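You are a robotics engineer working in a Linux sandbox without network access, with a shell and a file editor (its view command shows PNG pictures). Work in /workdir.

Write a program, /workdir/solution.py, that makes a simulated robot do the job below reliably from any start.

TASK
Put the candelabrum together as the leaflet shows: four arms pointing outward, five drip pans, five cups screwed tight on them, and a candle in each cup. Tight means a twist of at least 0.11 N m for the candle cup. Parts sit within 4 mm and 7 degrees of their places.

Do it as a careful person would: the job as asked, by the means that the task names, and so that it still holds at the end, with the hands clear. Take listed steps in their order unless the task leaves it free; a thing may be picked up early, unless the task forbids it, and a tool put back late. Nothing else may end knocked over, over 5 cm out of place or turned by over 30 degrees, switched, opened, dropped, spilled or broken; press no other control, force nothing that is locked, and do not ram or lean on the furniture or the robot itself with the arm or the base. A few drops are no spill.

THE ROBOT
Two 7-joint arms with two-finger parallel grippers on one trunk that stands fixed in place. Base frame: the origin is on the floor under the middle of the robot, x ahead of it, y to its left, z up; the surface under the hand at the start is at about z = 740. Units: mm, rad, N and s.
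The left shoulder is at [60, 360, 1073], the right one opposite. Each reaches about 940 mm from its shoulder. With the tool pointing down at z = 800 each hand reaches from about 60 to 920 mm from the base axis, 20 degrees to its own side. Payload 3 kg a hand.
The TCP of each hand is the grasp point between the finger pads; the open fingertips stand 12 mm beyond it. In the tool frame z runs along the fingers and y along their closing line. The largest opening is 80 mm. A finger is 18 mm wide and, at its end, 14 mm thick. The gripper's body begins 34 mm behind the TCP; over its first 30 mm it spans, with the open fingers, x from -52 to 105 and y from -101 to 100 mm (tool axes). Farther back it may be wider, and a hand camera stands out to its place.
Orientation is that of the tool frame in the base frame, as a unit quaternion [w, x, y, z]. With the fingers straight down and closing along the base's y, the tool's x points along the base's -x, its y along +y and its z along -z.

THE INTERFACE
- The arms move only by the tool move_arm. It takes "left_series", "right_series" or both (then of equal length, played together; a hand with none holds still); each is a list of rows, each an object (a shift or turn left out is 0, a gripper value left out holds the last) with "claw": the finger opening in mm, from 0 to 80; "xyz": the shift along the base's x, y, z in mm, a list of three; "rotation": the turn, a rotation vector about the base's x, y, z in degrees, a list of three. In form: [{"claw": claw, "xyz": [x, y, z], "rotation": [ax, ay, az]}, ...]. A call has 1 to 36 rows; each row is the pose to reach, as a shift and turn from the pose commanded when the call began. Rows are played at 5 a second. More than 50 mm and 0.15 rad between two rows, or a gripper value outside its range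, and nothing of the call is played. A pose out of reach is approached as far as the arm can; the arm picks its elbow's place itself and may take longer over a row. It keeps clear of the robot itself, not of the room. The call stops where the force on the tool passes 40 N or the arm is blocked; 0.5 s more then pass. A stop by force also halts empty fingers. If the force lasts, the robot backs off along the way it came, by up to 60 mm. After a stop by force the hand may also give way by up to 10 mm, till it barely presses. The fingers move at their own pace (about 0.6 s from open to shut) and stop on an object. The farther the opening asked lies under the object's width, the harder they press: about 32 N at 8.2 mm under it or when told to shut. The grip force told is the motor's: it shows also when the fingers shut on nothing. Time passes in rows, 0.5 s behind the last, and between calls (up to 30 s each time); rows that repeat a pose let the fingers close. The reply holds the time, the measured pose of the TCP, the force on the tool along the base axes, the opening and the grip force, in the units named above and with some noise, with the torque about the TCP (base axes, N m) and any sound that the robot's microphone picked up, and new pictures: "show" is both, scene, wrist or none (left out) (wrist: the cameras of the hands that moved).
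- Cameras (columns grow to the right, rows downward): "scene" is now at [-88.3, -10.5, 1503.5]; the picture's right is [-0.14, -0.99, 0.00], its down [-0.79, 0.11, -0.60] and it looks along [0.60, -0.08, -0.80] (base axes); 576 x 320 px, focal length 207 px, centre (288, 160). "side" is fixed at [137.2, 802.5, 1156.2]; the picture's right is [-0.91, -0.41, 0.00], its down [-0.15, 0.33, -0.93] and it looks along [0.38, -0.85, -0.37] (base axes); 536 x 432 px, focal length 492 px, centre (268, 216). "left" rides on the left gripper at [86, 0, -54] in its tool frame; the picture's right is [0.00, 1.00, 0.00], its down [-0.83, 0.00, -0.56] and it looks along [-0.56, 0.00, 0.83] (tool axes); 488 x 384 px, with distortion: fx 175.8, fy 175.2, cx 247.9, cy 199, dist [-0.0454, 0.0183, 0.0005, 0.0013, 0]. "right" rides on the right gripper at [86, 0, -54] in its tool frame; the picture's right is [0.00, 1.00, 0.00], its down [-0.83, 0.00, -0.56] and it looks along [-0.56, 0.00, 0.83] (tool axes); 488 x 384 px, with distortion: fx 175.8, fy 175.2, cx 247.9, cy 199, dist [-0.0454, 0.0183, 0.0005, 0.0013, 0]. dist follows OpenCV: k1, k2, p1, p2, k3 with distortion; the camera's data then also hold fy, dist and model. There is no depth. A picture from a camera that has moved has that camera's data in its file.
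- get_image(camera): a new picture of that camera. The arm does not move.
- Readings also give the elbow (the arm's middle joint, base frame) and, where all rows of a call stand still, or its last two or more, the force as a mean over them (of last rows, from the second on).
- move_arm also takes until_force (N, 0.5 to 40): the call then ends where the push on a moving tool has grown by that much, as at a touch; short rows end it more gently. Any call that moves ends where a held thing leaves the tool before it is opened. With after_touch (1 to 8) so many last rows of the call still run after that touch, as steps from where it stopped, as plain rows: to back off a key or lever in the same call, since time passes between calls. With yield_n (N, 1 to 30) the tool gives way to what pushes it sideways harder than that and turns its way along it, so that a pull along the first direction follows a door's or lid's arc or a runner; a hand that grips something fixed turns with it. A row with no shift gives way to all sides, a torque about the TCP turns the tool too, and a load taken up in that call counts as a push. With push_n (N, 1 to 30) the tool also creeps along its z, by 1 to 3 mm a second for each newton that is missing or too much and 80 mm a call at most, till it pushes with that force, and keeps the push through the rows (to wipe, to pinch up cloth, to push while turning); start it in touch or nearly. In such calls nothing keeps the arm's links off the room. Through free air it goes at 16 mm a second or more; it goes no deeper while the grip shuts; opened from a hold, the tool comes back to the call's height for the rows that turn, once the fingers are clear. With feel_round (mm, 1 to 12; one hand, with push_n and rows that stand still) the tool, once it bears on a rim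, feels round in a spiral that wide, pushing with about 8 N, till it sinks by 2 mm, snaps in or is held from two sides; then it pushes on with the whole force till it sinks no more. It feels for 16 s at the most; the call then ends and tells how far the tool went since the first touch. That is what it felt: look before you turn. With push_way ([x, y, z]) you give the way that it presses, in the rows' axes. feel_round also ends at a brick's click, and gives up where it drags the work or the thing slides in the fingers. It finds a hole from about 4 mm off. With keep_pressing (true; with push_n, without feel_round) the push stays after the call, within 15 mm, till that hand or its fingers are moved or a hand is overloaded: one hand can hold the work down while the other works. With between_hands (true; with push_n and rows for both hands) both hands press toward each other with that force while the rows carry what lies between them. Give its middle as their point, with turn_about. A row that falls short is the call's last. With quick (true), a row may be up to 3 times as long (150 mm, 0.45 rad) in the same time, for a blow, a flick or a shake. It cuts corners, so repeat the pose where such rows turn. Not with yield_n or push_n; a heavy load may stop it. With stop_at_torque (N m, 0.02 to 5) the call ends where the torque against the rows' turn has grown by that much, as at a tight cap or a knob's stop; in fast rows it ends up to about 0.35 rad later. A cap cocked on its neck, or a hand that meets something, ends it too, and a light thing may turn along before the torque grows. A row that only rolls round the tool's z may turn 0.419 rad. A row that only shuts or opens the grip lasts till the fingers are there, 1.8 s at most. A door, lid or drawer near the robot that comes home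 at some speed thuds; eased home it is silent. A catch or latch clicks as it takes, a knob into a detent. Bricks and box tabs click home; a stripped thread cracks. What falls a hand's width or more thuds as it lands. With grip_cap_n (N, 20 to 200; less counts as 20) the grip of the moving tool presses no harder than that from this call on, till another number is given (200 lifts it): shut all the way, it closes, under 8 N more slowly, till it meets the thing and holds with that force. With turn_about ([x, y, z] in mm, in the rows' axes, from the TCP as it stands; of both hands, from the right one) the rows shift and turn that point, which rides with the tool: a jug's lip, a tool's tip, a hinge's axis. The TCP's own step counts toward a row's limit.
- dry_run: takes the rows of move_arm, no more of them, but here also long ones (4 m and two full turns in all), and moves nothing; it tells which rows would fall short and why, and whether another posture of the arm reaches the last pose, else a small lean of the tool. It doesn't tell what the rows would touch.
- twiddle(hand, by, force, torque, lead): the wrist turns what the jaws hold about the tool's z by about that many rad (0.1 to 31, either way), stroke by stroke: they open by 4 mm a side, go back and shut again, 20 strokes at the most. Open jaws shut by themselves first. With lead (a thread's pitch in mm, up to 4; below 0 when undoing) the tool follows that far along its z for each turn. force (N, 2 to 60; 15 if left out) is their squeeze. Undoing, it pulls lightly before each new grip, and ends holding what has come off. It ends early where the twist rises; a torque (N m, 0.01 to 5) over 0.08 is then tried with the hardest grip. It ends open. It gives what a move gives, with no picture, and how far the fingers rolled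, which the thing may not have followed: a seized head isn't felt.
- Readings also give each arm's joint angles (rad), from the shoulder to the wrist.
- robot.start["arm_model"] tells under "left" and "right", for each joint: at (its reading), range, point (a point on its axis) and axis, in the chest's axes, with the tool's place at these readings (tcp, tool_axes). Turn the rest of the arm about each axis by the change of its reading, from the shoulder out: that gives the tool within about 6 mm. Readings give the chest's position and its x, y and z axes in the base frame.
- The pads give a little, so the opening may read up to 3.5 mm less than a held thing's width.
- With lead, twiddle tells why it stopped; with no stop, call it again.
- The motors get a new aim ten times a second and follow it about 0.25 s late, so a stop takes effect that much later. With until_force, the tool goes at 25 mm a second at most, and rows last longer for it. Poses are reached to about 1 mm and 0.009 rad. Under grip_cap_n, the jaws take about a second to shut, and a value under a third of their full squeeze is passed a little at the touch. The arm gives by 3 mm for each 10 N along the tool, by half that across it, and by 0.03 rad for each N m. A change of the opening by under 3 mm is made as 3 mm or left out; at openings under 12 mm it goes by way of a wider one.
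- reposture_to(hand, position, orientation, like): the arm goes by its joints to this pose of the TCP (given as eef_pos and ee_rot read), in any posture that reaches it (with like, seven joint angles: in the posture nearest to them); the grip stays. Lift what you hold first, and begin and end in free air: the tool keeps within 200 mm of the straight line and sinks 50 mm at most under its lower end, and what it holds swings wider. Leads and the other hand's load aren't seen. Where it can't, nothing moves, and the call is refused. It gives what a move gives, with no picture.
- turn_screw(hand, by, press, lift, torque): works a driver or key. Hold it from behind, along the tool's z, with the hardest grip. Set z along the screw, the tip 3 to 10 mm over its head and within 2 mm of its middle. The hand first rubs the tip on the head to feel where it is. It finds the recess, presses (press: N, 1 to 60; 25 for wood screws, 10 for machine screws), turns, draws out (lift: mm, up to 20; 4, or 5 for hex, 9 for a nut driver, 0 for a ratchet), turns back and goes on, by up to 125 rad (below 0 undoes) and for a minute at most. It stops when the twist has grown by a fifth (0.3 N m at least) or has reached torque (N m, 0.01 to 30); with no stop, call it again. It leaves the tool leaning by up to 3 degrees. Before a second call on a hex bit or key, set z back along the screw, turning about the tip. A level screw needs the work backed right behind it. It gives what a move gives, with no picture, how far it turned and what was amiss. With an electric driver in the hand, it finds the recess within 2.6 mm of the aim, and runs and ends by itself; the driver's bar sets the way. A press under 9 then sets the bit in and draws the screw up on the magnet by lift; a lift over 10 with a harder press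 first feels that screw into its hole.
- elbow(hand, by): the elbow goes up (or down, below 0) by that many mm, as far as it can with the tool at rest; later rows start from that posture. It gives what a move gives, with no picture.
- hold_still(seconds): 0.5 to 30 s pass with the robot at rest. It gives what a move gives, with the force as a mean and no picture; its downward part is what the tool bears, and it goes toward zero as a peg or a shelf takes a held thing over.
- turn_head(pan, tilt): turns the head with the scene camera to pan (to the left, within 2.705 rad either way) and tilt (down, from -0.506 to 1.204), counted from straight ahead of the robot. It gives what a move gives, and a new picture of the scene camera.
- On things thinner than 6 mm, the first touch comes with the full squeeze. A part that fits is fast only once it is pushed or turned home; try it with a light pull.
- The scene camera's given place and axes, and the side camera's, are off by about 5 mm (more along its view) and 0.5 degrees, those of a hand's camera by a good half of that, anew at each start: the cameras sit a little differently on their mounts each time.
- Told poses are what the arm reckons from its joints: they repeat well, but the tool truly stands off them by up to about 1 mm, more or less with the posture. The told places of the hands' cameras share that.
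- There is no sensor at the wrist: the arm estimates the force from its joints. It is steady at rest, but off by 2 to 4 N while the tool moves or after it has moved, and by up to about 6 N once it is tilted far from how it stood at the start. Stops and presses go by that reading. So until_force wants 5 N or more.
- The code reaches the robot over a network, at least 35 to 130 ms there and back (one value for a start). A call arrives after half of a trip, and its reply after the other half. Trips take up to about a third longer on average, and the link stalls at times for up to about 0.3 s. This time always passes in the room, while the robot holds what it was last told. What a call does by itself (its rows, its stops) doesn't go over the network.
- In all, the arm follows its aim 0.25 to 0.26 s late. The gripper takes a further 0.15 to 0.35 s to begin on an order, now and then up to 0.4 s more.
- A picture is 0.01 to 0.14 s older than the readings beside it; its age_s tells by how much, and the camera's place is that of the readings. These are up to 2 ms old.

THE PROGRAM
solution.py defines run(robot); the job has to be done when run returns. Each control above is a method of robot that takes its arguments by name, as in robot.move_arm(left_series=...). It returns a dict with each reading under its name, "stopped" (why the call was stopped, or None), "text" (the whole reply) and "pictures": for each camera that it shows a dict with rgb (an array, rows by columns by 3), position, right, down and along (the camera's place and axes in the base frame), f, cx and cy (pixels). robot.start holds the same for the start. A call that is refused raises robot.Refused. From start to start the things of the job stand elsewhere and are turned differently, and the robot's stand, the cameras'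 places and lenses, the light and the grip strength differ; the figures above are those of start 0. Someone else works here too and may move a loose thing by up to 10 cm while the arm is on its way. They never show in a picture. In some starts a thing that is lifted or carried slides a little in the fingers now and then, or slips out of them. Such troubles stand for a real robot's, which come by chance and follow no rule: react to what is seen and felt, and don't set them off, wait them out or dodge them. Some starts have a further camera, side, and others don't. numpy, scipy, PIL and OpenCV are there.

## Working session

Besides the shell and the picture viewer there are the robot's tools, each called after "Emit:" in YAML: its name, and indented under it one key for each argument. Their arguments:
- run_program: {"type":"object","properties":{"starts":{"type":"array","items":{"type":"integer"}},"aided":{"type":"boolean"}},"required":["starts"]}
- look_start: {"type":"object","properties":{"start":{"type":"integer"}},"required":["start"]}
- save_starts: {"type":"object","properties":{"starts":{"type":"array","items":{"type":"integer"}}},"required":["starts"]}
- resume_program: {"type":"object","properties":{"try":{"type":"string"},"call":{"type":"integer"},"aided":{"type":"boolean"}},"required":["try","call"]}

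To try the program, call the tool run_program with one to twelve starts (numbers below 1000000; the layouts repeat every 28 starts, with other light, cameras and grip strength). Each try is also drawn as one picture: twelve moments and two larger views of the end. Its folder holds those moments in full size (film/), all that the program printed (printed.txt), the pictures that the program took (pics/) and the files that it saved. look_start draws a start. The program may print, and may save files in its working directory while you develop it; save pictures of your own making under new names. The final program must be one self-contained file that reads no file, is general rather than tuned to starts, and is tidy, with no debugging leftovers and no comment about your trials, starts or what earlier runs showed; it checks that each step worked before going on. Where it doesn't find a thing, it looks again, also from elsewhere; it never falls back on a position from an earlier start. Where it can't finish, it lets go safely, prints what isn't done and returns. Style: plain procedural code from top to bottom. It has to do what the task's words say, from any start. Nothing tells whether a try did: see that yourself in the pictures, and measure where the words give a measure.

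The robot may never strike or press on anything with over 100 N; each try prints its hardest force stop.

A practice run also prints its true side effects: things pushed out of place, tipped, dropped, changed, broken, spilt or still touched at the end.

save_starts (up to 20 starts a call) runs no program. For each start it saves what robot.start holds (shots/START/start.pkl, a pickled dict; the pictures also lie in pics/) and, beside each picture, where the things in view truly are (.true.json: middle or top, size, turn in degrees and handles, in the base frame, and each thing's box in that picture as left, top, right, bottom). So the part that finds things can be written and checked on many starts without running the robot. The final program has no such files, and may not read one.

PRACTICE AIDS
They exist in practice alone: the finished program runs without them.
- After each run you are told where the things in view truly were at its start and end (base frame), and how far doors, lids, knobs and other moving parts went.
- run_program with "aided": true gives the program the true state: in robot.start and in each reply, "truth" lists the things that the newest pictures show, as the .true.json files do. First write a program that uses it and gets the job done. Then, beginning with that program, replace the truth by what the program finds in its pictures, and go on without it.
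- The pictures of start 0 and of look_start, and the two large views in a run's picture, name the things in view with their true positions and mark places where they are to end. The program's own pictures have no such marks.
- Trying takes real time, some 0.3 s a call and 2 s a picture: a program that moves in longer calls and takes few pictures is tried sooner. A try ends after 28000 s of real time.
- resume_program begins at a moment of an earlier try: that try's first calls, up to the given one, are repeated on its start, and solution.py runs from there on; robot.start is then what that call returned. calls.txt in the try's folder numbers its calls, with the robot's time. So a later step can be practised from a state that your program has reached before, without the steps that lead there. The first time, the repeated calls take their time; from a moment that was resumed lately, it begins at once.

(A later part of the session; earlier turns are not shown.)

```bash
cd /workdir && cat src/h_job.py | head -420
```

```text
# ---------------------------------------------------------------- handling the parts

# How far a part goes down into its place before it rests there, or before its thread begins.
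DEPTH = {"arm": PEG_LENGTH, "pan": STUD_HEIGHT, "cup": STUD_HEIGHT - PAN_FLOOR - THREAD,
         "candle": CUP_HEIGHT - CUP_FLOOR}
TOUCH = 7       # N
TIGHT = 0.2     # N m


def measure_load(job, view):
    """Finds out how the part sits in the fingers now: it may have slid or turned between them."""
    load, tool = job["load"], view["tool"]
    kind, pose = load["thing"]["kind"], tool @ load["held"]
    if abs(finger_gap(job, load["hand"]) - load["width"]) > 4.5:
        raise RuntimeError(f"the {kind} isn't rightly in the fingers")
    others, rare = neighbours(job, {"kind": kind, "pose": pose}), [2, 0.7, 4, 1.2, 6, 0.8]
    best, met = wary_fit([view], kind, pose, [0.3, 0.7, 0.3, 1.2, 0.4, 0.8], rare, others, tool)
    for swing in (-24, -12, 12, 24) if met < 0.55 else ():
        swung = fit([view], kind, tool @ turn(y=swing) @ load["held"], rare, list(map(body, others)), tool)
        best, met = swung if swung[1] > met + 0.08 else (best, met)
    log('   held', kind, 'gap', finger_gap(job, load['hand']), 'met %.2f' % met, 'by', (inverse(tool) @ best - load['held'])[:3, 3], turn_between(load['held'], inverse(tool) @ best), te(kind, best))  #D
    load["held"] = inverse(tool) @ best


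def pick_up(job, plan):
    """Looks at the part from two places close by, takes it and lifts it."""
    hand, thing, opening = plan["hand"], plan["thing"], plan["width"] + SPARE
    before, hover = thing["pose"], raised(plan["grip"], HOVER)
    aside = min((raised(hover @ shift(y=side), height) for side in (70, -70) for height in (25, 60, 140)),
                key=lambda pose: effort(job, hand, pose, opening, obstacles(job)) + pose[2, 3] / 30)
    views = [look_from(job, hand, pose, claw=opening) for pose in (aside, hover)]
    refresh(job, views, [thing] + [other for other in neighbours(job, thing) if among(other, loose(job))])
    grip = turn(z=turn_between(before, thing["pose"])[2]) @ plan["grip"]
    grip[:3, 3] = (thing["pose"] @ inverse(before) @ plan["grip"])[:3, 3]
    grip = raised(grip, max(0, 1.5 - box_heights(grip, hand_boxes(opening)).min()))
    if not among(thing, job["things"]) or length((grip - plan["grip"])[:3, 3]) > 12:
        raise RuntimeError(f"the {thing['kind']} isn't where it was")
    if clearances(obstacles(job, thing), grip, hand_boxes(opening)).min() < 1.5:
        raise RuntimeError(f"there is no room for this grip on the {thing['kind']}")
    go(job, hand, [raised(grip, 32)], stride=15)
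    move(job, hand, [grip], stride=5, until_force=TOUCH + 2)
    if tool_pose(job, hand)[2, 3] > grip[2, 3] + 6:
        lose_sight(job, thing)
        raise RuntimeError(f"the hand met something on its way down to the {thing['kind']}")
    go(job, hand, [job["aim"][hand]], claw=0, hold=2)
    forget(job, thing)
    held = inverse(tool_pose(job, hand)) @ thing["pose"]
    held[1, 3] = (inverse(grip) @ thing["pose"])[1, 3]
    job["load"] = {**plan, "held": held}
    go(job, hand, [raised(grip, 24)], stride=8)
    measure_load(job, look(job, hand, [within_reach(job, hand, raised(grip, 62))], stride=20))


def touch_down(job, hand, goal, past=9, force=TOUCH):
    """Sinks till the held part touches, or till it is so far past the goal. Returns how far it is over the goal."""
    here = job["aim"][hand]
    stopped = move(job, hand, [raised(here, goal[2, 3] - here[2, 3] - past)], stride=2, until_force=force)
    log('   lowered', (tool_pose(job, hand) - goal)[:3, 3], job['now'][hand + '_wrist_force'], bool(stopped))  #D
    return tool_pose(job, hand)[2, 3] - goal[2, 3]


def lower(job, hand, goal, depth, past=9):
    """Brings the held part just over its goal, makes up for what the arm is off there, and touches down."""
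    go(job, hand, [raised(goal, depth + 14), raised(goal, depth + 6)], stride=15)
    note_reply(job, hand, job["now"])
    go(job, hand, [raised(goal, depth + 3)], stride=2)
    return touch_down(job, hand, goal, past)


def let_go(job):
    """Opens the fingers and lifts the hand. Returns a view of the part."""
    load, hand, thing = job["load"], job["load"]["hand"], job["load"]["thing"]
    thing["pose"] = tool_pose(job, hand) @ load["held"]
    job["things"].append(thing)
    job["load"] = None
    go(job, hand, [job["aim"][hand]], claw=min(80, load["width"] + SPARE), hold=2)
    go(job, hand, [raised(job["aim"][hand], 25)], stride=10)
    return look(job, hand, [within_reach(job, hand, raised(job["aim"][hand], HOVER - 25))])


def hand_over(job):
    """Turns the held part over: the other hand takes it from the far side, with both hands level."""
    load, giver = job["load"], job["load"]["hand"]
    taker, opening, foot_y = HANDS[giver == "left"], load["width"] + SPARE, job["foot"]["pose"][1, 3]
    meeting = shift(500, foot_y - np.copysign(220, foot_y), TABLE + 320)
    level = {hand: meeting @ down(-90 * SIDE[hand], 90) @ turn(z=45) for hand in HANDS}
    apart = {hand: shift(y=170 * SIDE[hand]) @ meeting @ down(-45 * SIDE[hand]) for hand in HANDS}
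    axis = load["held"][:3, 2] * np.sign(load["held"][2, 2])
    offer = level[giver] @ turn(*np.degrees(np.arcsin(np.cross(axis, UP))))
    park(job, taker)
    go(job, giver, route(job, giver, apart[giver]) + [offer @ shift(z=-100), offer])
    grip = shift(*apply(offer @ load["held"], PINCH[load["thing"]["kind"]]) - meeting[:3, 3]) @ level[taker] @ shift(z=-4)
    try:
        go(job, taker, [apart[taker], grip @ shift(z=-140), grip @ shift(z=-45)], claw=opening)
        go(job, taker, [grip], stride=5, until_force=2 * TOUCH)
        go(job, taker, [grip], claw=0, hold=2)
        log('   handover', finger_gap(job, taker), job['now'][taker + '_wrist_force'], job['now']['left_joint angles'], job['now']['right_joint angles'])  #D
        if abs(finger_gap(job, taker) - load["width"]) > 4.5:
            go(job, taker, [grip], claw=opening, hold=2)
            raise RuntimeError("the other hand didn't get hold of the part")
        load.update(hand=taker, held=inverse(grip) @ offer @ load["held"])
        go(job, giver, [offer], claw=opening, hold=2)
    finally:
        for hand in (giver, taker):
            move(job, hand, [level[hand] @ shift(z=-140), apart[hand]])
    park(job, giver)


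def set_down(job):
    """Puts the held part on a free spot of the table: the right way up if that can be, else as it lay or hangs."""
    load, thing = job["load"], job["load"]["thing"]
    well_held = "pinch" not in load
    if well_held and upside_down(load["held"]):
        hand_over(job)
    for rest in [np.eye(4)] * well_held + [thing["pose"], down(0) @ load["held"]]:
        job["stands"] = free_stands(job, thing, rest)
        if choose_goal(job, table_goals):
            break
    else:
        raise RuntimeError(f"there is no place to put the {thing['kind']} down")
    log('  set down', pt(load['goal']), 'slant %.0f' % slant(load['goal'] @ load['held']))  #D
    go(job, load["hand"], route(job, load["hand"], raised(load["goal"], 40)))
    if lower(job, load["hand"], load["goal"], 15, past=30) < -28:
        raise RuntimeError("the table wasn't felt")
    refresh(job, [let_go(job)], [thing])


def fetch(job, plan):
    """Gets a part out of a tight spot with a makeshift pinch or a nudge. One in the open is carried off."""
    hand, thing, grip, opening = plan["hand"], plan["thing"], plan["grip"], plan["opening"]
    before, in_the_open = middle(thing), cKDTree(obstacles(job, thing)[:, :2]).query(cloud(thing)[:, :2])[0].min() > 15
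    refresh(job, [look_from(job, hand, grip @ shift(z=-WAY_OUT), claw=opening)], [thing])
    if not among(thing, job["things"]) or length(middle(thing) - before) > 8:
        raise RuntimeError(f"the {thing['kind']} isn't where it was")
    forget(job, thing)
    job["last seen"].append(plan["end"])
    move(job, hand, [grip], stride=5, until_force=TOUCH + 2)
    if length((job["aim"][hand] - grip)[:3, 3]) < 6:
        if plan["pinch"]:
            go(job, hand, [job["aim"][hand]], claw=0, hold=2)
        log('   fetching', finger_gap(job, hand), job['now'][hand + '_wrist_force'])  #D
        if plan["pinch"] and in_the_open and finger_gap(job, hand) > 4:
            held = inverse(grip) @ shift(*plan["centring"]) @ thing["pose"]
            job["load"] = {**plan, "held": held, "width": finger_gap(job, hand)}
            go(job, hand, [raised(grip, 40)], stride=6)
            return set_down(job)
        move(job, hand, [shift(*step) @ grip for step in plan["shifts"]], stride=5, until_force=TOUCH + 2)
        log('   fetched', finger_gap(job, hand), 'short by', (job['aim'][hand] - grip)[:3, 3] - plan['shifts'][-1])  #D
    go(job, hand, [job["aim"][hand]], claw=opening, hold=2)
    go(job, hand, [job["aim"][hand] @ shift(z=-WAY_OUT)], stride=6)


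def aim_at_place(job):
    """Looks at the held part and at its place from just over it, and works out the goal anew."""
    load, hand, place = job["load"], job["load"]["hand"], job["load"]["place"]
    kind, goal = load["thing"]["kind"], load["goal"]
    ahead = 0 if kind == "arm" else 25 * np.cross(goal[:3, 1], UP)
    view = look_from(job, hand, shift(*ahead + (DEPTH[kind] + 28) * UP) @ goal)
    measure_load(job, view)
    if abs(measure_mounted(job, [view], bearer(job, kind, place))) > 5:
        raise RuntimeError(f"the place for the {kind} isn't where it was")
    target = seat(job, kind, place)
    spin = 0 if kind == "arm" else heading(goal[:, 1]) - heading((target @ inverse(load["held"]))[:, 1])
    load["goal"] = target @ turn(z=spin) @ inverse(load["held"])
    log('   goal', pt(load['goal']), 'target', ps(target))  #D
    if clearances(obstacles(job), load["goal"], hand_boxes(load["width"] + SPARE)).min() < 0.5:
        raise RuntimeError(f"the {kind} sits too far askew in the fingers")


def insert(job):
    """Lowers the held part into its place. Where it stays on the rim, it is tried a little to each side,
    and then the hand feels round for the hole. Returns how far over its goal it came to rest."""
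    load, hand, kind = job["load"], job["load"]["hand"], job["load"]["thing"]["kind"]
    # A cup that doesn't meet its thread mustn't be pressed into the pan, where it would jam.
    past = THREAD - 0.3 if kind == "cup" else 9
    for _ in range(3):
        aim_at_place(job)
        goal = raised(load["goal"], THREAD * (kind == "cup"))
        left = lower(job, hand, goal, DEPTH[kind], past)
        for n in range(10):
            if left > DEPTH[kind] / 2:
                beside = shift(*apply(turn(z=137.5 * n), (0.5 * np.sqrt(n + 2), 0, left + 2))) @ goal
                go(job, hand, [raised(job["aim"][hand], 2.5), beside])
                left = touch_down(job, hand, goal, past)
        if left > DEPTH[kind] / 2:
            move(job, hand, [job["aim"][hand]], hold=2, push_n=TOUCH - 2, feel_round=4, push_way=[0, 0, -1])
            note_reply(job, hand, job["now"])
            log('   FELT', (tool_pose(job, hand) - goal)[:3, 3], job['now'][hand + '_wrist_force'])  #D
        if left > 2.5:
            go(job, hand, [raised(job["aim"][hand], 3)])
            note_reply(job, hand, job["now"])
            left = touch_down(job, hand, goal, past, TOUCH + 3)
        if -7 < left < 3.5:
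            return left
        go(job, hand, [raised(job["aim"][hand], DEPTH[kind] + 10 - left)], stride=8)
    raise RuntimeError(f"the {kind} won't go into its place")


def find_thread(job):
    """Sets the held cup on a stud. One that sinks past the start of the thread doesn't take that stud,
    and is tried on the other kind; if it sinks there too, it goes back and screwing will tell."""
    hand, cup = job["load"]["hand"], job["load"]["thing"]
    undecided = "for middle" not in cup and CENTRE in open_places(job, "cup")[1:]
    left = insert(job)
    for for_middle in (True, False):
        if undecided and left < -0.6 * THREAD:
            log('   OTHER STUD', left)  #D
            cup["for middle"] = for_middle
            go(job, hand, [raised(job["aim"][hand], 25)], stride=4)
            if not choose_goal(job, seat_goals):
                raise RuntimeError("the cup's stud can't be reached with this grip")
            left = insert(job)


def put_in(job):
    """Puts the held part into its place, lets go and sees that it sits there."""
    load, hand, thing = job["load"], job["load"]["hand"], job["load"]["thing"]
    kind = thing["kind"]
    (find_thread if kind == "cup" else insert)(job)
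    place = load["place"]
    if kind == "cup":
        job["tight"].discard(place)
    if kind == "candle" and place != CENTRE:
        # An arm has play in its socket; the candle serves to set it straight.
        true = true_place(job, kind, place)
        astray = true[:3, 1] @ (true - seat(job, kind, place))[:3, 3]
        move(job, hand, [shift(*astray * true[:3, 1]) @ job["aim"][hand]], stride=2, until_force=TOUCH)
    view = let_go(job)
    thing.update(place=place, pose=bearer(job, kind, place)["pose"] @ seat_offset(kind, place))
    if measure_mounted(job, [view], thing) > 3 + THREAD * (kind == "cup"):
        raise RuntimeError(f"the {kind} doesn't sit in its place")


def screw(job, hand, point, by, torque):
    """Turns what lies between the fingers at this point. Returns whether its twist rose to the torque."""
    here = job["aim"][hand]
    move(job, hand, [shift(*point - here[:3, 3]) @ here], stride=5, until_force=TOUCH + 2)
    if job["aim"][hand][2, 3] > point[2] + 3:
        raise RuntimeError("the hand met something on its way down to the cup")
    note_reply(job, hand, job["robot"].twiddle(hand=hand, by=by, force=20, torque=torque, lead=1.0))
    log('   twiddle', hand, by, torque, job['now'].get('fingers rolled'), job['now'].get('strokes'), tool_pose(job, hand)[:3, 3] - point, slant(tool_pose(job, hand)).round(1), finger_gap(job, hand))  #D
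    return "rose to the torque" in str(job["now"]["stopped"])


def tighten(job, cup):
    """Screws a cup down till it twice stands the twist. One that only spins counts as loose again."""
    points, opening, grip_height = obstacles(job, cup), WIDTH["cup"] + SPARE + 4, CUP_HEIGHT - 2
    over = shift(*cup["pose"][:3, 3] + grip_height * UP)
    stands = {hand: over @ down(azimuth(job, hand, over) - 45 * SIDE[hand]) for hand in HANDS}
    hand = min(HANDS, key=lambda hand: effort(job, hand, raised(stands[hand], HOVER), opening, points)
               + length((job["aim"][hand] - over)[:3, 3]) / 500 + whim(job))
    if min(clearances(points, over @ down(yaw), hand_boxes(opening)).min() for yaw in range(0, 360, 10)) < 1:
        raise RuntimeError("there is no room to turn the cup")
    if measure_mounted(job, [look_from(job, hand, raised(stands[hand], HOVER), claw=opening)], cup) > THREAD + 3.5:
        raise RuntimeError("the cup isn't on its stud")
    point = cup["pose"][:3, 3] + grip_height * UP
    go(job, hand, [shift(*point - over[:3, 3] + 24 * UP) @ stands[hand]], stride=15)
    stood = 0
    for by, torque in ((17, TIGHT), (6, TIGHT), (3, TIGHT), (3, 0.75 * TIGHT), (3, 0.75 * TIGHT)):
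        if stood < 2:
            stood += screw(job, hand, point + THREAD * (by > 6) * UP, by, torque)
    go(job, hand, [raised(job["aim"][hand], 25)], claw=opening, stride=10)
    proud = measure_mounted(job, [look_from(job, hand, raised(stands[hand], HOVER))], cup)
    if not stood:
        cup["for middle"] = cup.pop("place") != CENTRE
    if stood < 2 or proud > THREAD - 0.5:
        raise RuntimeError("the cup didn't get tight")
    job["tight"].add(cup["place"])


# ---------------------------------------------------------------- the job

def hemmed_in(job, thing):
    """Whether the parts that are mounted before this one would keep the hands from it."""
    return grip_efforts(job, thing, later_obstacles(job, thing))[0] > 4


def fallen(thing):
    return slant(thing["pose"]) > 20


def proper_plan(job, thing, due):
    """A plan that takes a part to its place if it is due, or else stands it upright on a free spot."""
    plan = due and make_plan(job, thing, seat_goals)
    if not plan:
        job["stands"] = free_stands(job, thing, np.eye(4))
        plan = make_plan(job, thing, lifting_goals if slant(thing["pose"]) > 145 else table_goals)
    return plan


def move_part(job, kind):
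    """Mounts a part of this kind, or first moves one to where it can be taken better."""
    centre = job["foot"]["pose"][:3, 3]
    near = [thing for thing in loose(job) if length(middle(thing) - centre) < 200 and hemmed_in(job, thing)]
    parts = [thing for thing in near if thing["kind"] != kind]
    parts += sorted(loose(job, [kind]), key=lambda thing: (not fallen(thing), not among(thing, near), -middle(thing)[1]))
    parts.sort(key=lambda thing: thing.get("tries", 0) // 3)
    for desperate, thing in product((False, True), parts):
        clumsy = sum(length(middle(thing) - spot) < 40 for spot in job["fumbles"]) > 2
        plan = desperate == clumsy and proper_plan(job, thing, thing["kind"] == kind)
        plan = plan or desperate != (clumsy or fallen(thing)) and makeshift_plan(job, thing)
        if plan:
            break
        log('no plan', th(thing))  #D
    else:
        raise RuntimeError(f"no hand gets at any {kind}")
    log('PLAN', th(thing), plan['hand'], pt(plan['grip']), '->', *([plan['place'], pt(plan['goal'])] if 'goal' in plan else ['FETCH', round(plan['opening']), plan['pinch'], plan['shifts'].round().tolist()]), 'cost %.1f' % plan['cost'])  #D
    thing["tries"] = thing.get("tries", 0) + 1
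    if "pinch" in plan:
        job["fumbles"].clear()
        fetch(job, plan)
    else:
        job["fumbles"].append(middle(thing))
        pick_up(job, plan)
        job["fumbles"].pop()
        (set_down if plan["place"] is None else put_in)(job)


def slack_cups(job):
    return [cup for place in range(5) if place not in job["tight"] and (cup := mounted(job, "cup", place))]


def stage(job):
    """The kind whose turn it is, or None when all are in their places and the cups are tight."""
    return next((kind for kind in ORDER if open_places(job, kind) or kind == "cup" and slack_cups(job)), None)


def next_step(job):
    """Does the next thing that is to be done. Returns False when there is none."""
    for hand in HANDS:
        if elbow_astray(job, hand):
            park(job, hand)
    kind = stage(job)
    if not job["surveyed"]:
        survey(job)
    elif job["reviewed"] != kind:
        log('REVIEW', kind)  #D
        review(job)
        job["reviewed"] = stage(job)
    elif kind is None:
        return False
    elif kind == "cup" and slack_cups(job):
        log('TIGHTEN', slack_cups(job)[0]['place'])  #D
        tighten(job, slack_cups(job)[0])
    elif missing(job) and (job["last seen"] or job["scans"] < 2 or not loose(job, [kind])):
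        log('SEARCH', missing(job), job['last seen'])  #D
        search(job)
        if not loose(job, [kind]):
            raise RuntimeError(f"no {kind} was found")
    else:
        move_part(job, kind)
    return True


def recover(job):
    """After a mishap: lifts the hands and puts down what is still held."""
    for hand in HANDS:
        if job["aim"][hand][2, 3] < TABLE + 260:
            move(job, hand, [within_reach(job, hand, raised(job["aim"][hand], 40))], stride=10)
    if job["load"]:
        set_down(job)


def work(job):
    """Goes on step by step while the job gets ahead. Returns the last mishap if it had to give up."""
    mishap, upset, best, idle = "the job didn't get ahead", False, 0, 0
    while idle < 60:
        done = sum("place" in thing for thing in job["things"]) + len(job["tight"])
        best, idle = max(best, done), 0 if done > best else idle + 1
        job["whim"] = min(idle // 9, 4)
        try:
            if upset:
                recover(job)
            upset = False
            checkpoint(job)  #D
            if not next_step(job):
                return None
        except (RuntimeError, job["robot"].Refused) as trouble:
            log('TROUBLE', trouble)  #D
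            mishap, upset, job["reviewed"] = str(trouble), True, "nothing"
    return mishap


def run(robot):
    chest = np.array(robot.start["chest position"])
    job = {"robot": robot, "aim": {}, "things": [], "wood": np.zeros((0, 3)), "load": None, "tight": set(),
           "shoulder": {hand: chest + robot.start["arm_model"][hand]["point"][0] for hand in HANDS},
           "cameras": {hand: {"error": np.eye(4)} for hand in HANDS}, "last seen": [], "scans": 0,
           "surveyed": False, "reviewed": ORDER[0], "random": np.random.default_rng(0), "whim": 0, "fumbles": []}
    job.update(DEV.get('resume', {}))  #D
    for hand in HANDS:
        note_reply(job, hand, robot.start)
    mishap = work(job)
    try:
        if mishap:
            recover(job)
        for hand in HANDS:
            park(job, hand)
    except (RuntimeError, robot.Refused) as trouble:
        print(f"The hands couldn't be cleared: {trouble}.")
    if mishap:
        lacking = [f"{count} {kind}(s) not in place" for kind in ORDER
                   if (count := sum(not mounted(job, kind, place) for place in range(COUNT[kind])))]
        print(f"Not done: {', '.join([*lacking, f'{len(slack_cups(job))} mounted cup(s) not tight'])}; {mishap}.")
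    else:
        print("The candelabrum is put together.")
```

```bash
cd /workdir && cat src/e_move.py src/f_plan.py
```

```text
# ---------------------------------------------------------------- moving the arms

FELL_SHORT = "the hand fell short of its aim"


def down(yaw, tilt=0.0):
    """The tool's turn with the fingers down, leaning by tilt towards yaw, the way that its camera looks."""
    return turn(z=yaw) @ turn(y=180 - tilt)


def raised(pose, height):
    return shift(z=height) @ pose


def arm_points(job, hand, pose):
    """The shoulder, the wrist and the root of the hand at this pose of the tool."""
    shoulder, root = job["shoulder"][hand], apply(pose, (0, 0, -207))
    outward = root - shoulder
    return shoulder, root - 88 * unit(outward - outward @ pose[:3, 2] * pose[:3, 2]), root


def azimuth(job, hand, pose):
    return heading(pose[:3, 3] - job["shoulder"][hand])


def roll(job, hand, pose):
    """About how far the wrist is rolled from the middle of its range; at its ends, the joint's reading tells which."""
    side = np.clip(SIDE[hand] * (45 + np.degrees(job["now"][hand + "_joint angles"][6])), -30, 30)
    return side + wrap(heading(pose[:3, 1]) - 90 - azimuth(job, hand, pose) + 45 * SIDE[hand] - side)


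def steps(job, hand, poses, stride):
    """Poses close enough for rows, along these ones; the wrist rolls the way round that it can."""
    way = []
    for start, end in zip(poses, poses[1:]):
        spin = roll(job, hand, end) - roll(job, hand, start) + azimuth(job, hand, end) - azimuth(job, hand, start)
        lean = turn_between(start, turn(z=-spin) @ end)
        offset = end[:3, 3] - start[:3, 3]
        count = int(max(length(offset) / stride, (abs(spin) + length(lean)) / stride * 5.5)) + 1
        for share in np.arange(1, count + 1) / count:
            way.append(turn(z=share * spin) @ turn(*share * lean) @ start)
            way[-1][:3, 3] = start[:3, 3] + share * offset
    return way


def rows(start, poses):
    """The poses as rows that count from the start; their turns run on past half a turn."""
    series, last = [], np.zeros(3)
    for pose in poses:
        twist = turn_between(start, pose)
        last = min((twist, twist - 360 * unit(twist)), key=lambda option: length(option - last))
        series.append({"xyz": (pose - start)[:3, 3].tolist(), "rotation": last.tolist()})
    return series


def tool_pose(job, hand):
    w, x, y, z = job["now"][hand + "_ee_rot"]
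    pose = shift(*job["now"][hand + "_eef_pos"])
    pose[:3, :3] = Rotation.from_quat([x, y, z, w]).as_matrix()
    return pose


def finger_gap(job, hand):
    return job["now"][hand + "_finger_gap"]


def note_reply(job, hand, reply, aim=None):
    """Keeps the readings, and the pose that the arm now aims at: the next rows count from that."""
    job["now"] = reply
    pose = tool_pose(job, hand)
    if aim is not None and not reply["stopped"]:
        offset, twist = (pose - aim)[:3, 3], turn_between(aim, pose)
        if length(offset) > 1.5 or length(twist) > 1: log('   off aim', hand, offset, twist, ps(aim))  #D
        if length(offset) < 4:
            pose = turn(*0.2 * twist) @ aim
            pose[:3, 3] = aim[:3, 3] + 0.2 * offset
    job["aim"][hand] = pose


def carries(job, hand):
    return job["load"] is not None and job["load"]["hand"] == hand


def move(job, hand, poses, claw=None, stride=45, hold=0, show="none", **options):
    """Takes the tool through these poses. Returns why it was stopped, or None."""
    way = steps(job, hand, [job["aim"][hand], *poses], min(stride, 30) if carries(job, hand) else stride)
    way += way[-1:] * hold
    while way:
        start = job["aim"][hand]
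        count = next((i for i, pose in enumerate(way[:36]) if length(turn_between(start, pose)) > 165), 36)
        part, way = way[:count], way[count:]
        series = [row if claw is None else {**row, "claw": float(claw)} for row in rows(start, part)]
        reply = job["robot"].move_arm(**{hand + "_series": series}, show="none" if way else show, **options)
        note_reply(job, hand, reply, part[-1])
        if carries(job, hand) and finger_gap(job, hand) < 4:
            job["last seen"].append((job["aim"][hand] if reply["stopped"] else start)[:3, 3])
            job["load"] = None
            raise RuntimeError("the part isn't in the fingers")
        if reply["stopped"]:
            return reply["stopped"]
        short = length((job["aim"][hand] - part[-1])[:3, 3]) + length(turn_between(job["aim"][hand], part[-1]))
        if short > 8 and "push_n" not in options:
            return FELL_SHORT
    return None


def go(job, hand, poses, **options):
    """A move that nothing should stop."""
    stopped = move(job, hand, poses, **options)
    if stopped:
        raise RuntimeError(stopped)


def look(job, hand, poses, **options):
    """Goes through these poses and returns the hand camera's view from the last."""
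    go(job, hand, poses, hold=1, show="wrist", **options)
    return make_view(job["now"]["pictures"][hand], tool_pose(job, hand), finger_gap(job, hand), job["cameras"][hand])


# ---------------------------------------------------------------- choosing grips and ways

# The gripper's body, the box on its one side and the camera on its other, by two corners each.
HAND_BOXES = [((-22, -102, -50), (22, 102, -34)), ((-33, -104, -145), (33, 104, -46)),
              ((-52, -30, -84), (0, 30, -36)), ((-44, -65, -100), (0, 65, -38)),
              ((72, -16, -90), (105, 16, -43)), ((30, -16, -100), (116, 16, -58))]
PINCH = {"arm": (2, 0, 33.5), "pan": (0, 0, 7), "cup": (0, 0, 22), "candle": (0, 0, 68)}
WIDTH = {"arm": 14, "pan": 49, "cup": 29, "candle": 20}
BEST_TILT = {"arm": 12, "pan": -12, "cup": 0, "candle": 0}
SPARE = 12      # how much wider than a part the fingers open
HOVER = 50      # the height over a grip from which the hand looks before and after it
WAY_OUT = 80    # how far the hand comes and goes in a straight line
REACH = 716     # from the shoulder to the wrist
PARKED = [-0.39, -0.55, 0.0, 2.64, 0.0, 1.06, -0.39]    # joint angles, with the elbow up


def obstacles(job, but=None):
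    return np.vstack([np.zeros((0, 3))] + [cloud(thing) for thing in job["things"] if thing is not but])


def hand_boxes(gap):
    return np.array([((-x, side * gap / 2, back), (x, side * (gap / 2 + thick), front))
                     for side in (1, -1) for x, thick, back, front in ((9, 15, -6, 12), (11, 27, -36, -6))] + HAND_BOXES)


def box_heights(pose, boxes):
    """How high each box is over the table."""
    return apply(pose, boxes.mean(1))[:, 2] - abs(boxes[:, 1] - boxes[:, 0]) @ abs(pose[2, :3]) / 2 - TABLE


def clearances(points, pose, boxes):
    """How far, up to 30 mm, each of these boxes on the tool is from the points."""
    points = apply(inverse(pose), points)
    points = points[((points > boxes.min((0, 1)) - 30) & (points < boxes.max((0, 1)) + 30)).all(1)]
    beyond = abs(points[:, None] - boxes.mean(1)) - abs(boxes[:, 1] - boxes[:, 0]) / 2
    return length(np.maximum(beyond, 0)).min(0, initial=30)


def arm_clearance(job, hand, points, pose):
    """The same for the wrist and the forearm, taken as a chain of balls."""
    shoulder, wrist, root = arm_points(job, hand, pose)
    forearm = unit(shoulder + 200 * UP - wrist)
    balls = np.array([apply(pose, (0, 0, -150)), root, *[wrist + way * forearm for way in (0, 70, 140, 210)]])
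    points = points[points[:, 2] > balls[:, 2].min() - 100]
    return min(length(points[:, None] - balls).min(initial=100), balls[:, 2].min() - TABLE) - 70


def effort(job, hand, pose, gap, points, way_out=UP):
    """How awkward it is for a hand to come to this pose and to leave it again; infinite if it can't."""
    shoulder, wrist, root = arm_points(job, hand, pose)
    stretch, rolled, boxes = length(wrist - shoulder), abs(roll(job, hand, pose)), hand_boxes(gap)
    heights = box_heights(pose, boxes)
    if not (230 < stretch < REACH and rolled < 145 and root[0] > 220 and abs(root[1]) < 800
            and heights[:4].min() > 1 and heights[4:].min() > 3):
        return np.inf
    room = arm_clearance(job, hand, points, pose)
    points = points[length(points - pose[:3, 3]) < 240]
    for distance in (0, 20, 45, WAY_OUT):
        room = np.minimum(room, clearances(points, shift(*distance * way_out) @ pose, boxes))
        if room[:4].min() < 2 or room[4:].min() < 3.5:
            return np.inf
    posture = max(0, stretch - 640, 320 - stretch) / 20 + (rolled / 130) ** 4
    cramp = max(0, 320 - root[0]) + max(0, -100 - SIDE[hand] * root[1])
    return (posture + cramp / 80 + 5 / room[:4].min() + 10 / min(*room[4:], *heights[4:])
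            + 10 / max(clearances(job["wood"], pose, boxes).min(), 1.5))


def grips(thing, tilts, leans):
    """Ways to take a thing, as (awkwardness, width, tool poses that all hold it alike)."""
    kind, pose = thing["kind"], thing["pose"]
    if kind == "arm":
        along, collar = heading(pose[:, 0]), np.subtract(ARM_SEAT, 2 * UP)
        ways = [(3, 22, collar, [along + np.copysign(90, pose[2, 1])])]
        if slant(pose) < 20:
            ways += [(3, 22, collar, [along - np.copysign(90, pose[2, 1])])]
            ways += [(0, WIDTH[kind], PINCH[kind], [along + side]) for side in (0, 180)]
    elif 25 < slant(pose) < 155:
        ways = [(0, WIDTH[kind], PINCH[kind], [heading(pose[:, 2]) + side]) for side in (0, 180)]
    else:
        ways = [(0, WIDTH[kind], PINCH[kind], range(0, 360, 15))]
    for (cost, width, pinch, yaws), tilt, lean in product(ways, tilts, leans):
        poses = [shift(*apply(pose, pinch)) @ turn(z=yaw) @ turn(x=lean) @ down(0, tilt) for yaw in yaws]
        back = max(4, (box_heights(poses[0], hand_boxes(width + SPARE))[:4].min() - 2) / poses[0][2, 2])
        poses = [tool @ shift(z=-back) for tool in poses]
        if back < 11 and clearances(cloud(thing), poses[0], hand_boxes(width + SPARE)).min() > 1.5:
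            yield cost + abs(tilt - BEST_TILT[kind]) / 15 + abs(lean) / 2, width, poses


def seat_goals(job, thing, held, width):
    """Tool poses that put a part, held like this, into the open places: (awkwardness, pose, place).

    A cup's thread takes either the arms' studs or the middle one; it is tried on an arm first."""
    kind, places = thing["kind"], open_places(job, thing["kind"])
    if kind == "cup" and CENTRE in places[1:]:
        places = [CENTRE] if thing.get("for middle") else places[:-1]
    strays = [other["pose"][:3, 3] for other in loose(job) if other is not thing]
    places = [place for place in places if all(length(seat(job, kind, place)[:3, 3] - at) > 25 for at in strays)]
    return [(0, seat(job, kind, place) @ turn(z=spin) @ inverse(held), place)
            for place in places if width == WIDTH[kind] for spin in ([0] if kind == "arm" else range(0, 360, 20))]


def upside_down(held):
    return held[2, 2] > 0.8


def table_goals(job, thing, held, width):
    """The same for the free stands on the table. A part that rights itself may be let go a little askew."""
    askew, goals = 20 if thing["kind"] in ("pan", "cup") and slant(held) < 155 else 0, []
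    for lack in range(-askew, askew + 1, 10):
        tools = [(cost, stand @ inverse(held) @ turn(y=lack)) for cost, stand in job["stands"]]
        lift = TABLE - cloud({**thing, "pose": tools[0][1] @ held})[:, 2].min()
        drop = max(0, *np.repeat((1.5, 3.5), (4, len(HAND_BOXES))) - box_heights(tools[0][1], hand_boxes(width)) - lift)
        if drop < 4:
            goals += [(cost + abs(lack) / 4 + 3 * drop, raised(tool, lift + drop), None) for cost, tool in tools]
    return goals


def lifting_goals(job, thing, held, width):
    """The same for a part that is upside down: it is only lifted, for the other hand to take it."""
    return [(0, raised(thing["pose"] @ inverse(held), HOVER), None)] if upside_down(held) else []


def later_obstacles(job, thing):
    """What will be in the way when this part's turn has come."""
    parts = finished(job, ORDER[:ORDER.index(thing["kind"]) + 1])
    return np.vstack([obstacles(job, thing), *map(cloud, parts)])


def grip_efforts(job, thing, points):
    """How awkward each of the plain grips on a thing is, for either hand, the easiest first."""
    return sorted(min(effort(job, hand, pose, width + SPARE, points) for pose in poses)
                  for (_, width, poses), hand in product(grips(thing, range(-24, 25, 12), [0]), HANDS)
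                  if width == WIDTH[thing["kind"]] or slant(thing["pose"]) > 20) or [np.inf]


def free_stands(job, thing, rest):
    """Poses on the table for a part that rests like this, with room round them: (awkwardness, pose)."""
    points, skin = later_obstacles(job, thing), cloud({**thing, "pose": rest})
    rest = shift(*-skin.mean(0)[:2], -skin[:, 2].min()) @ rest
    taken = cKDTree(np.vstack([points, job["wood"], job["off table"]])[:, :2])
    spots = table_grid((330, -500), (820, 500), 15)
    farther = np.max([length((spots - job["shoulder"][hand])[:, :2]) for hand in HANDS], axis=0)
    lack = np.maximum(85 - taken.query(spots[:, :2])[0], 0) / 12 + np.clip(farther - 700, 0, 150) / 60
    stands = []
    for _ in range(6):
        best = lack.argmin()
        for yaw in range(0, 360, 30):
            part = {**thing, "pose": shift(*spots[best]) @ turn(z=yaw) @ rest}
            if thing["kind"] == "arm" or 25 < slant(rest) < 155 or yaw == 0:
                room = taken.query(cloud(part)[:, :2])[0].min()
                cost = lack[best] + np.minimum(grip_efforts(job, part, points)[:8], 12).mean() + 30 / (room + 1)
            stands.append((cost, part["pose"]))
        lack[length(spots - spots[best]) < 90] += 4
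    return stands


def coming_down(pose):
    return [raised(pose, 70), pose]


def reaches(job, hand, poses):
    """Whether the arm gets to the last of these poses, by the robot's own reckoning."""
    park(job, HANDS[hand == "left"])
    series = rows(job["aim"][hand], steps(job, hand, [job["aim"][hand], *poses], 300))
    try:
        reply = job["robot"].dry_run(**{hand + "_series": series})
    except job["robot"].Refused:
        return False
    if hand + " hand would fall short" in reply: log('   dry', len(series), pt(poses[-1]), reply['text'])  #D
    return str(len(series)) not in re.findall(r"\d+", str(reply.get(hand + " hand would fall short")).split("(")[0])


def whim(job):
    """A random cost that grows while the job doesn't get ahead, so that other ways get tried."""
    return job["whim"] * job["random"].random()


def ranked_goals(job, hand, thing, held, width, goals, points):
    """The goals that this hand can come down to, the least awkward first."""
    ranked = [(cost + effort(job, hand, pose, width + SPARE, points) + whim(job), pose, place)
              for cost, pose, place in goals(job, thing, held, width)]
    return sorted((goal for goal in ranked if goal[0] < np.inf), key=lambda goal: goal[0])


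def make_plan(job, thing, goals):
    """The hand, grip and goal with which a thing is best moved, or None."""
    points = obstacles(job, thing)
    for tilts, leans in (((-24, -12, 0, 12, 18, 24), [0]), (range(-60, 41, 5), [0]), ((-12, 0, 12), (-12, -6, 6, 12))):
        plans = []
        for (cost, width, poses), hand in product(grips(thing, tilts, leans), HANDS):
            efforts = [effort(job, hand, pose, width + SPARE, points) + whim(job) for pose in poses]
            if min(efforts) < np.inf:
                grip = poses[np.argmin(efforts)]
                ranked = ranked_goals(job, hand, thing, inverse(grip) @ thing["pose"], width, goals, points)
                plans += [{"cost": cost + min(efforts) + later, "hand": hand, "thing": thing, "grip": grip,
                           "width": width, "goal": goal, "place": place} for later, goal, place in ranked[:2]]
        for plan in sorted(plans, key=lambda plan: plan["cost"])[:10]:
            way = coming_down(plan["grip"])
            if reaches(job, plan["hand"], way) and reaches(job, plan["hand"], way + coming_down(plan["goal"])):
                return plan
    return None


def first_touch(points, pose, boxes, step):
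    """How far these boxes on the tool get with a step till they meet one of the points, and that point or None."""
    local, step = apply(inverse(pose), points), step @ pose[:3, :3] + 1e-9
    low, high = boxes.min((0, 1)) + np.minimum(step, 0), boxes.max((0, 1)) + np.maximum(step, 0)
    near = ((local > low) & (local < high)).all(1)
    ends = (local[near].T[:, None, None] - boxes.T[..., None]) / step[:, None, None, None]
    enter, leave = ends.min(1).max(0), ends.max(1).min(0)
    share = np.where((0 < enter) & (enter < leave), enter, 1).min(0)
    return (share.min(), points[near][share.argmin()]) if (share < 1).any() else (1, None)


def free_step(scene, pose, boxes, step):
    """As much of this step as the hand can go without coming close to another thing."""
    return step * first_touch(scene["others"], pose, np.sort(boxes, 1) + [[-2.5], [2.5]], step)[0]


def pinch_or_nudge(scene, grip, boxes, way, lift):
    """Moves a part along the table: carried at this lift if it lies between the fingers, else pushed by one of them.
    Returns the awkwardness, the tool's shifts from the grip and the part's shifts, or None if it wouldn't follow."""
    skin = scene["skin"]
    x, y, z = apply(inverse(grip), skin).T
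    swept = y[(abs(x) < 8) & (z < 9)]
    if len(swept) > 14 and abs(swept).max() < boxes[0, 0, 1]:
        up = free_step(scene, grip, boxes, lift * UP)
        over = up + free_step(scene, shift(*up) @ grip, boxes, way)
        sink = max(0, min(skin[:, 2].min() - TABLE, box_heights(grip, boxes).min() - 3.5))
        shifts = np.array([up, over, over + free_step(scene, shift(*over) @ grip, boxes, -up - sink * UP)])
        off_middle = np.hypot(x.mean(), z.mean()) / np.ptp(skin, 0).max()
        return np.ptp(swept) / 10 + abs(swept.mean()) / 4 + 15 * off_middle, shifts, shifts - swept.mean() * grip[:3, 1]
    share, touched = first_touch(skin, grip, boxes[[0, 2]] - [0 * UP, 3 * UP], 25 * unit(way))
    if share < 1 and abs(unit((skin.mean(0) - touched)[:2]) @ unit(way[:2])) > 0.8:
        step = free_step(scene, grip, boxes, unit(way) * min(length(way), 70))
        if length(step) > 25 * share + 4:
            return 12, np.array([step]), np.array([step - 25 * share * unit(way)])
    return None


def makeshift_moves(job, scene, values, bound):
    """The pinches or nudges from the grip with these values that touch nothing else and cost less than the bound."""
    x, y, z, yaw, lean, tilt, finger, course, far, lift = values
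    opening = min(abs(finger), 80)
    boxes, aside = hand_boxes(opening), np.copysign(opening / 2 + 7.5, finger)
    grip = shift(x, y, z) @ turn(z=yaw) @ turn(x=lean) @ down(0, tilt) @ shift(0, aside, -8)
    grip = raised(grip, max(0, 3.5 - box_heights(grip, boxes).min()))
    if clearances(scene["close"], grip, boxes).min() < 3:
        return
    for angle in course + np.arange(0, 360, 45):
        moves = pinch_or_nudge(scene, grip, boxes, apply(turn(z=angle), (far, 0, 0)), lift)
        if not moves:
            continue
        cost, shifts, follows = moves
        end = scene["skin"].mean(0) + follows[-1]
        crowd = np.exp(-length(scene["taken"] - end[:2]) / 40).sum()
        cost += 14 * np.log1p(crowd) + length(end[:2] - (550, 0)) / 30 + 80 / (length(follows[-1]) + 2)
        for hand in HANDS if cost < bound else ():
            strain = sum(effort(job, hand, pose, opening, scene[near], -grip[:3, 2])
                         + effort(job, hand, pose @ shift(z=-WAY_OUT), opening, scene[near])
                         for pose, near in ((grip, "all"), (shift(*shifts[-1]) @ grip, "others")))
            if strain < np.inf:
                passed = np.linspace([0 * UP, *follows[:-1]], follows, 6)[1:].reshape(-1, 3)
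                room = scene["solid"].query(scene["skin"][::4, None] + passed, distance_upper_bound=15)[0].min(0)
                yield {"cost": cost + strain / 6 + (40 / (room + 1)).mean(), "hand": hand, "grip": grip,
                       "opening": opening, "pinch": len(shifts) > 1, "centring": follows[0] - shifts[0],
                       "shifts": shifts, "end": end, "values": values}


def makeshift_plan(job, thing):
    """For a part that no proper grip gets at: a pinch or a nudge that takes it to where there is more room, or None.
    Random ones are tried, and the best of them are varied."""
    random, centre, skin = job["random"], middle(thing), cloud(thing)
    others, points = (cut[length(cut - centre) < 400][::3] for cut in (obstacles(job, thing), obstacles(job)))
    solid = cKDTree(np.vstack([others, job["wood"] * (1, 1, 0) + TABLE * UP, job["off table"]]))
    scene = {"skin": skin, "others": others, "all": points, "close": points[length(points - centre) < 190][::2],
             "solid": solid, "taken": np.unique(solid.data[:, :2].round(-1), axis=0)}
    low = np.r_[skin.min(0) - (22, 22, 0), 0, -12, -55, -110, 0, 10, 1]
    high = np.r_[skin.max(0) + (22, 22, 0), 360, 12, 35, 110, 360, 160, 25]
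    plans, varied = [], 0
    for _ in range(150000):
        values = random.uniform(low, high)
        if plans and random.random() < 0.1:
            step = 0.1 * random.random() * (high - low) * random.normal(size=len(low))
            values, varied = np.clip(random.choice(plans)["values"] + step, low, high), varied + 1
        bound = plans[-1]["cost"] - 2 if len(plans) == 20 else np.inf
        plans = sorted([*plans, *makeshift_moves(job, scene, values, bound)], key=lambda plan: plan["cost"])[:20]
        if varied > 1500:
            break
    reached = (plan for plan in plans if reaches(job, plan["hand"], coming_down(plan["grip"])))
    return next(({**plan, "thing": thing} for plan in reached), None)


def choose_goal(job, goals):
    """Gives the held part the best of these goals that the arm reaches. Returns whether there is one."""
    load, hand = job["load"], job["load"]["hand"]
    for _, goal, place in ranked_goals(job, hand, load["thing"], load["held"], load["width"], goals, obstacles(job))[:30]:
        if reaches(job, hand, coming_down(goal)):
            load.update(goal=goal, place=place)
            return True
    return False


def within_reach(job, hand, pose):
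    """The pose, drawn towards the shoulder as far as that is needed."""
    for _ in range(3):
        shoulder, wrist, _ = arm_points(job, hand, pose)
        pose = shift(*max(0, length(wrist - shoulder) - REACH) * unit((shoulder - wrist)[:2])) @ pose
    return pose


def route(job, hand, end):
    """A way to this pose that keeps the hand, and what it holds, well over everything."""
    boxes, points = hand_boxes(finger_gap(job, hand)), obstacles(job)
    if carries(job, hand):
        load = apply(job["load"]["held"], SHAPES[job["load"]["thing"]["kind"]]["cloud"])
        boxes = np.vstack([boxes, [[load.min(0), load.max(0)]]])
    for height in np.arange(TABLE + 70, TABLE + 380, 15):
        ends = [raised(pose, max(0, height - pose[2, 3])) for pose in (job["aim"][hand], end)]
        way = [within_reach(job, hand, pose) for pose in ends[:1] + steps(job, hand, ends, 20)]
        if all(box_heights(pose, boxes).min() > 58 and clearances(points, pose, boxes).min() > 15
               and arm_clearance(job, hand, points, pose) > 5 for pose in way):
            break
    return way[:-1:2] + [way[-1], end]


def elbow_astray(job, hand):
    return abs(job["now"][hand + "_joint angles"][2]) > 0.6


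def park(job, hand):
    """Takes a hand out of the way, and its elbow too. An arm that is wedged in its joints goes by its joints."""
    pose = shift(400, 500 * SIDE[hand], TABLE + 320) @ down(0)
    stopped = length((job["aim"][hand] - pose)[:3, 3]) > 20 and move(job, hand, route(job, hand, pose))
    if stopped and stopped != FELL_SHORT:
        raise RuntimeError(stopped)
    if stopped or elbow_astray(job, hand):
        with suppress(job["robot"].Refused):
            note_reply(job, hand, job["robot"].reposture_to(hand=hand, position=pose[:3, 3].tolist(),
                                                            orientation=[0, 0, 1, 0], like=PARKED))
        log('   repostured', hand, job['now'][hand + '_joint angles'], pt(job['aim'][hand]))  #D
    if length((job["aim"][hand] - pose)[:3, 3]) > 150:
        raise RuntimeError(f"the {hand} hand can't get out of the way")


def look_from(job, hand, pose, **options):
    """Gets the other arm out of the way, travels to this pose and returns the view from there."""
    park(job, HANDS[hand == "left"])
    return look(job, hand, route(job, hand, within_reach(job, hand, pose)), **options)
```

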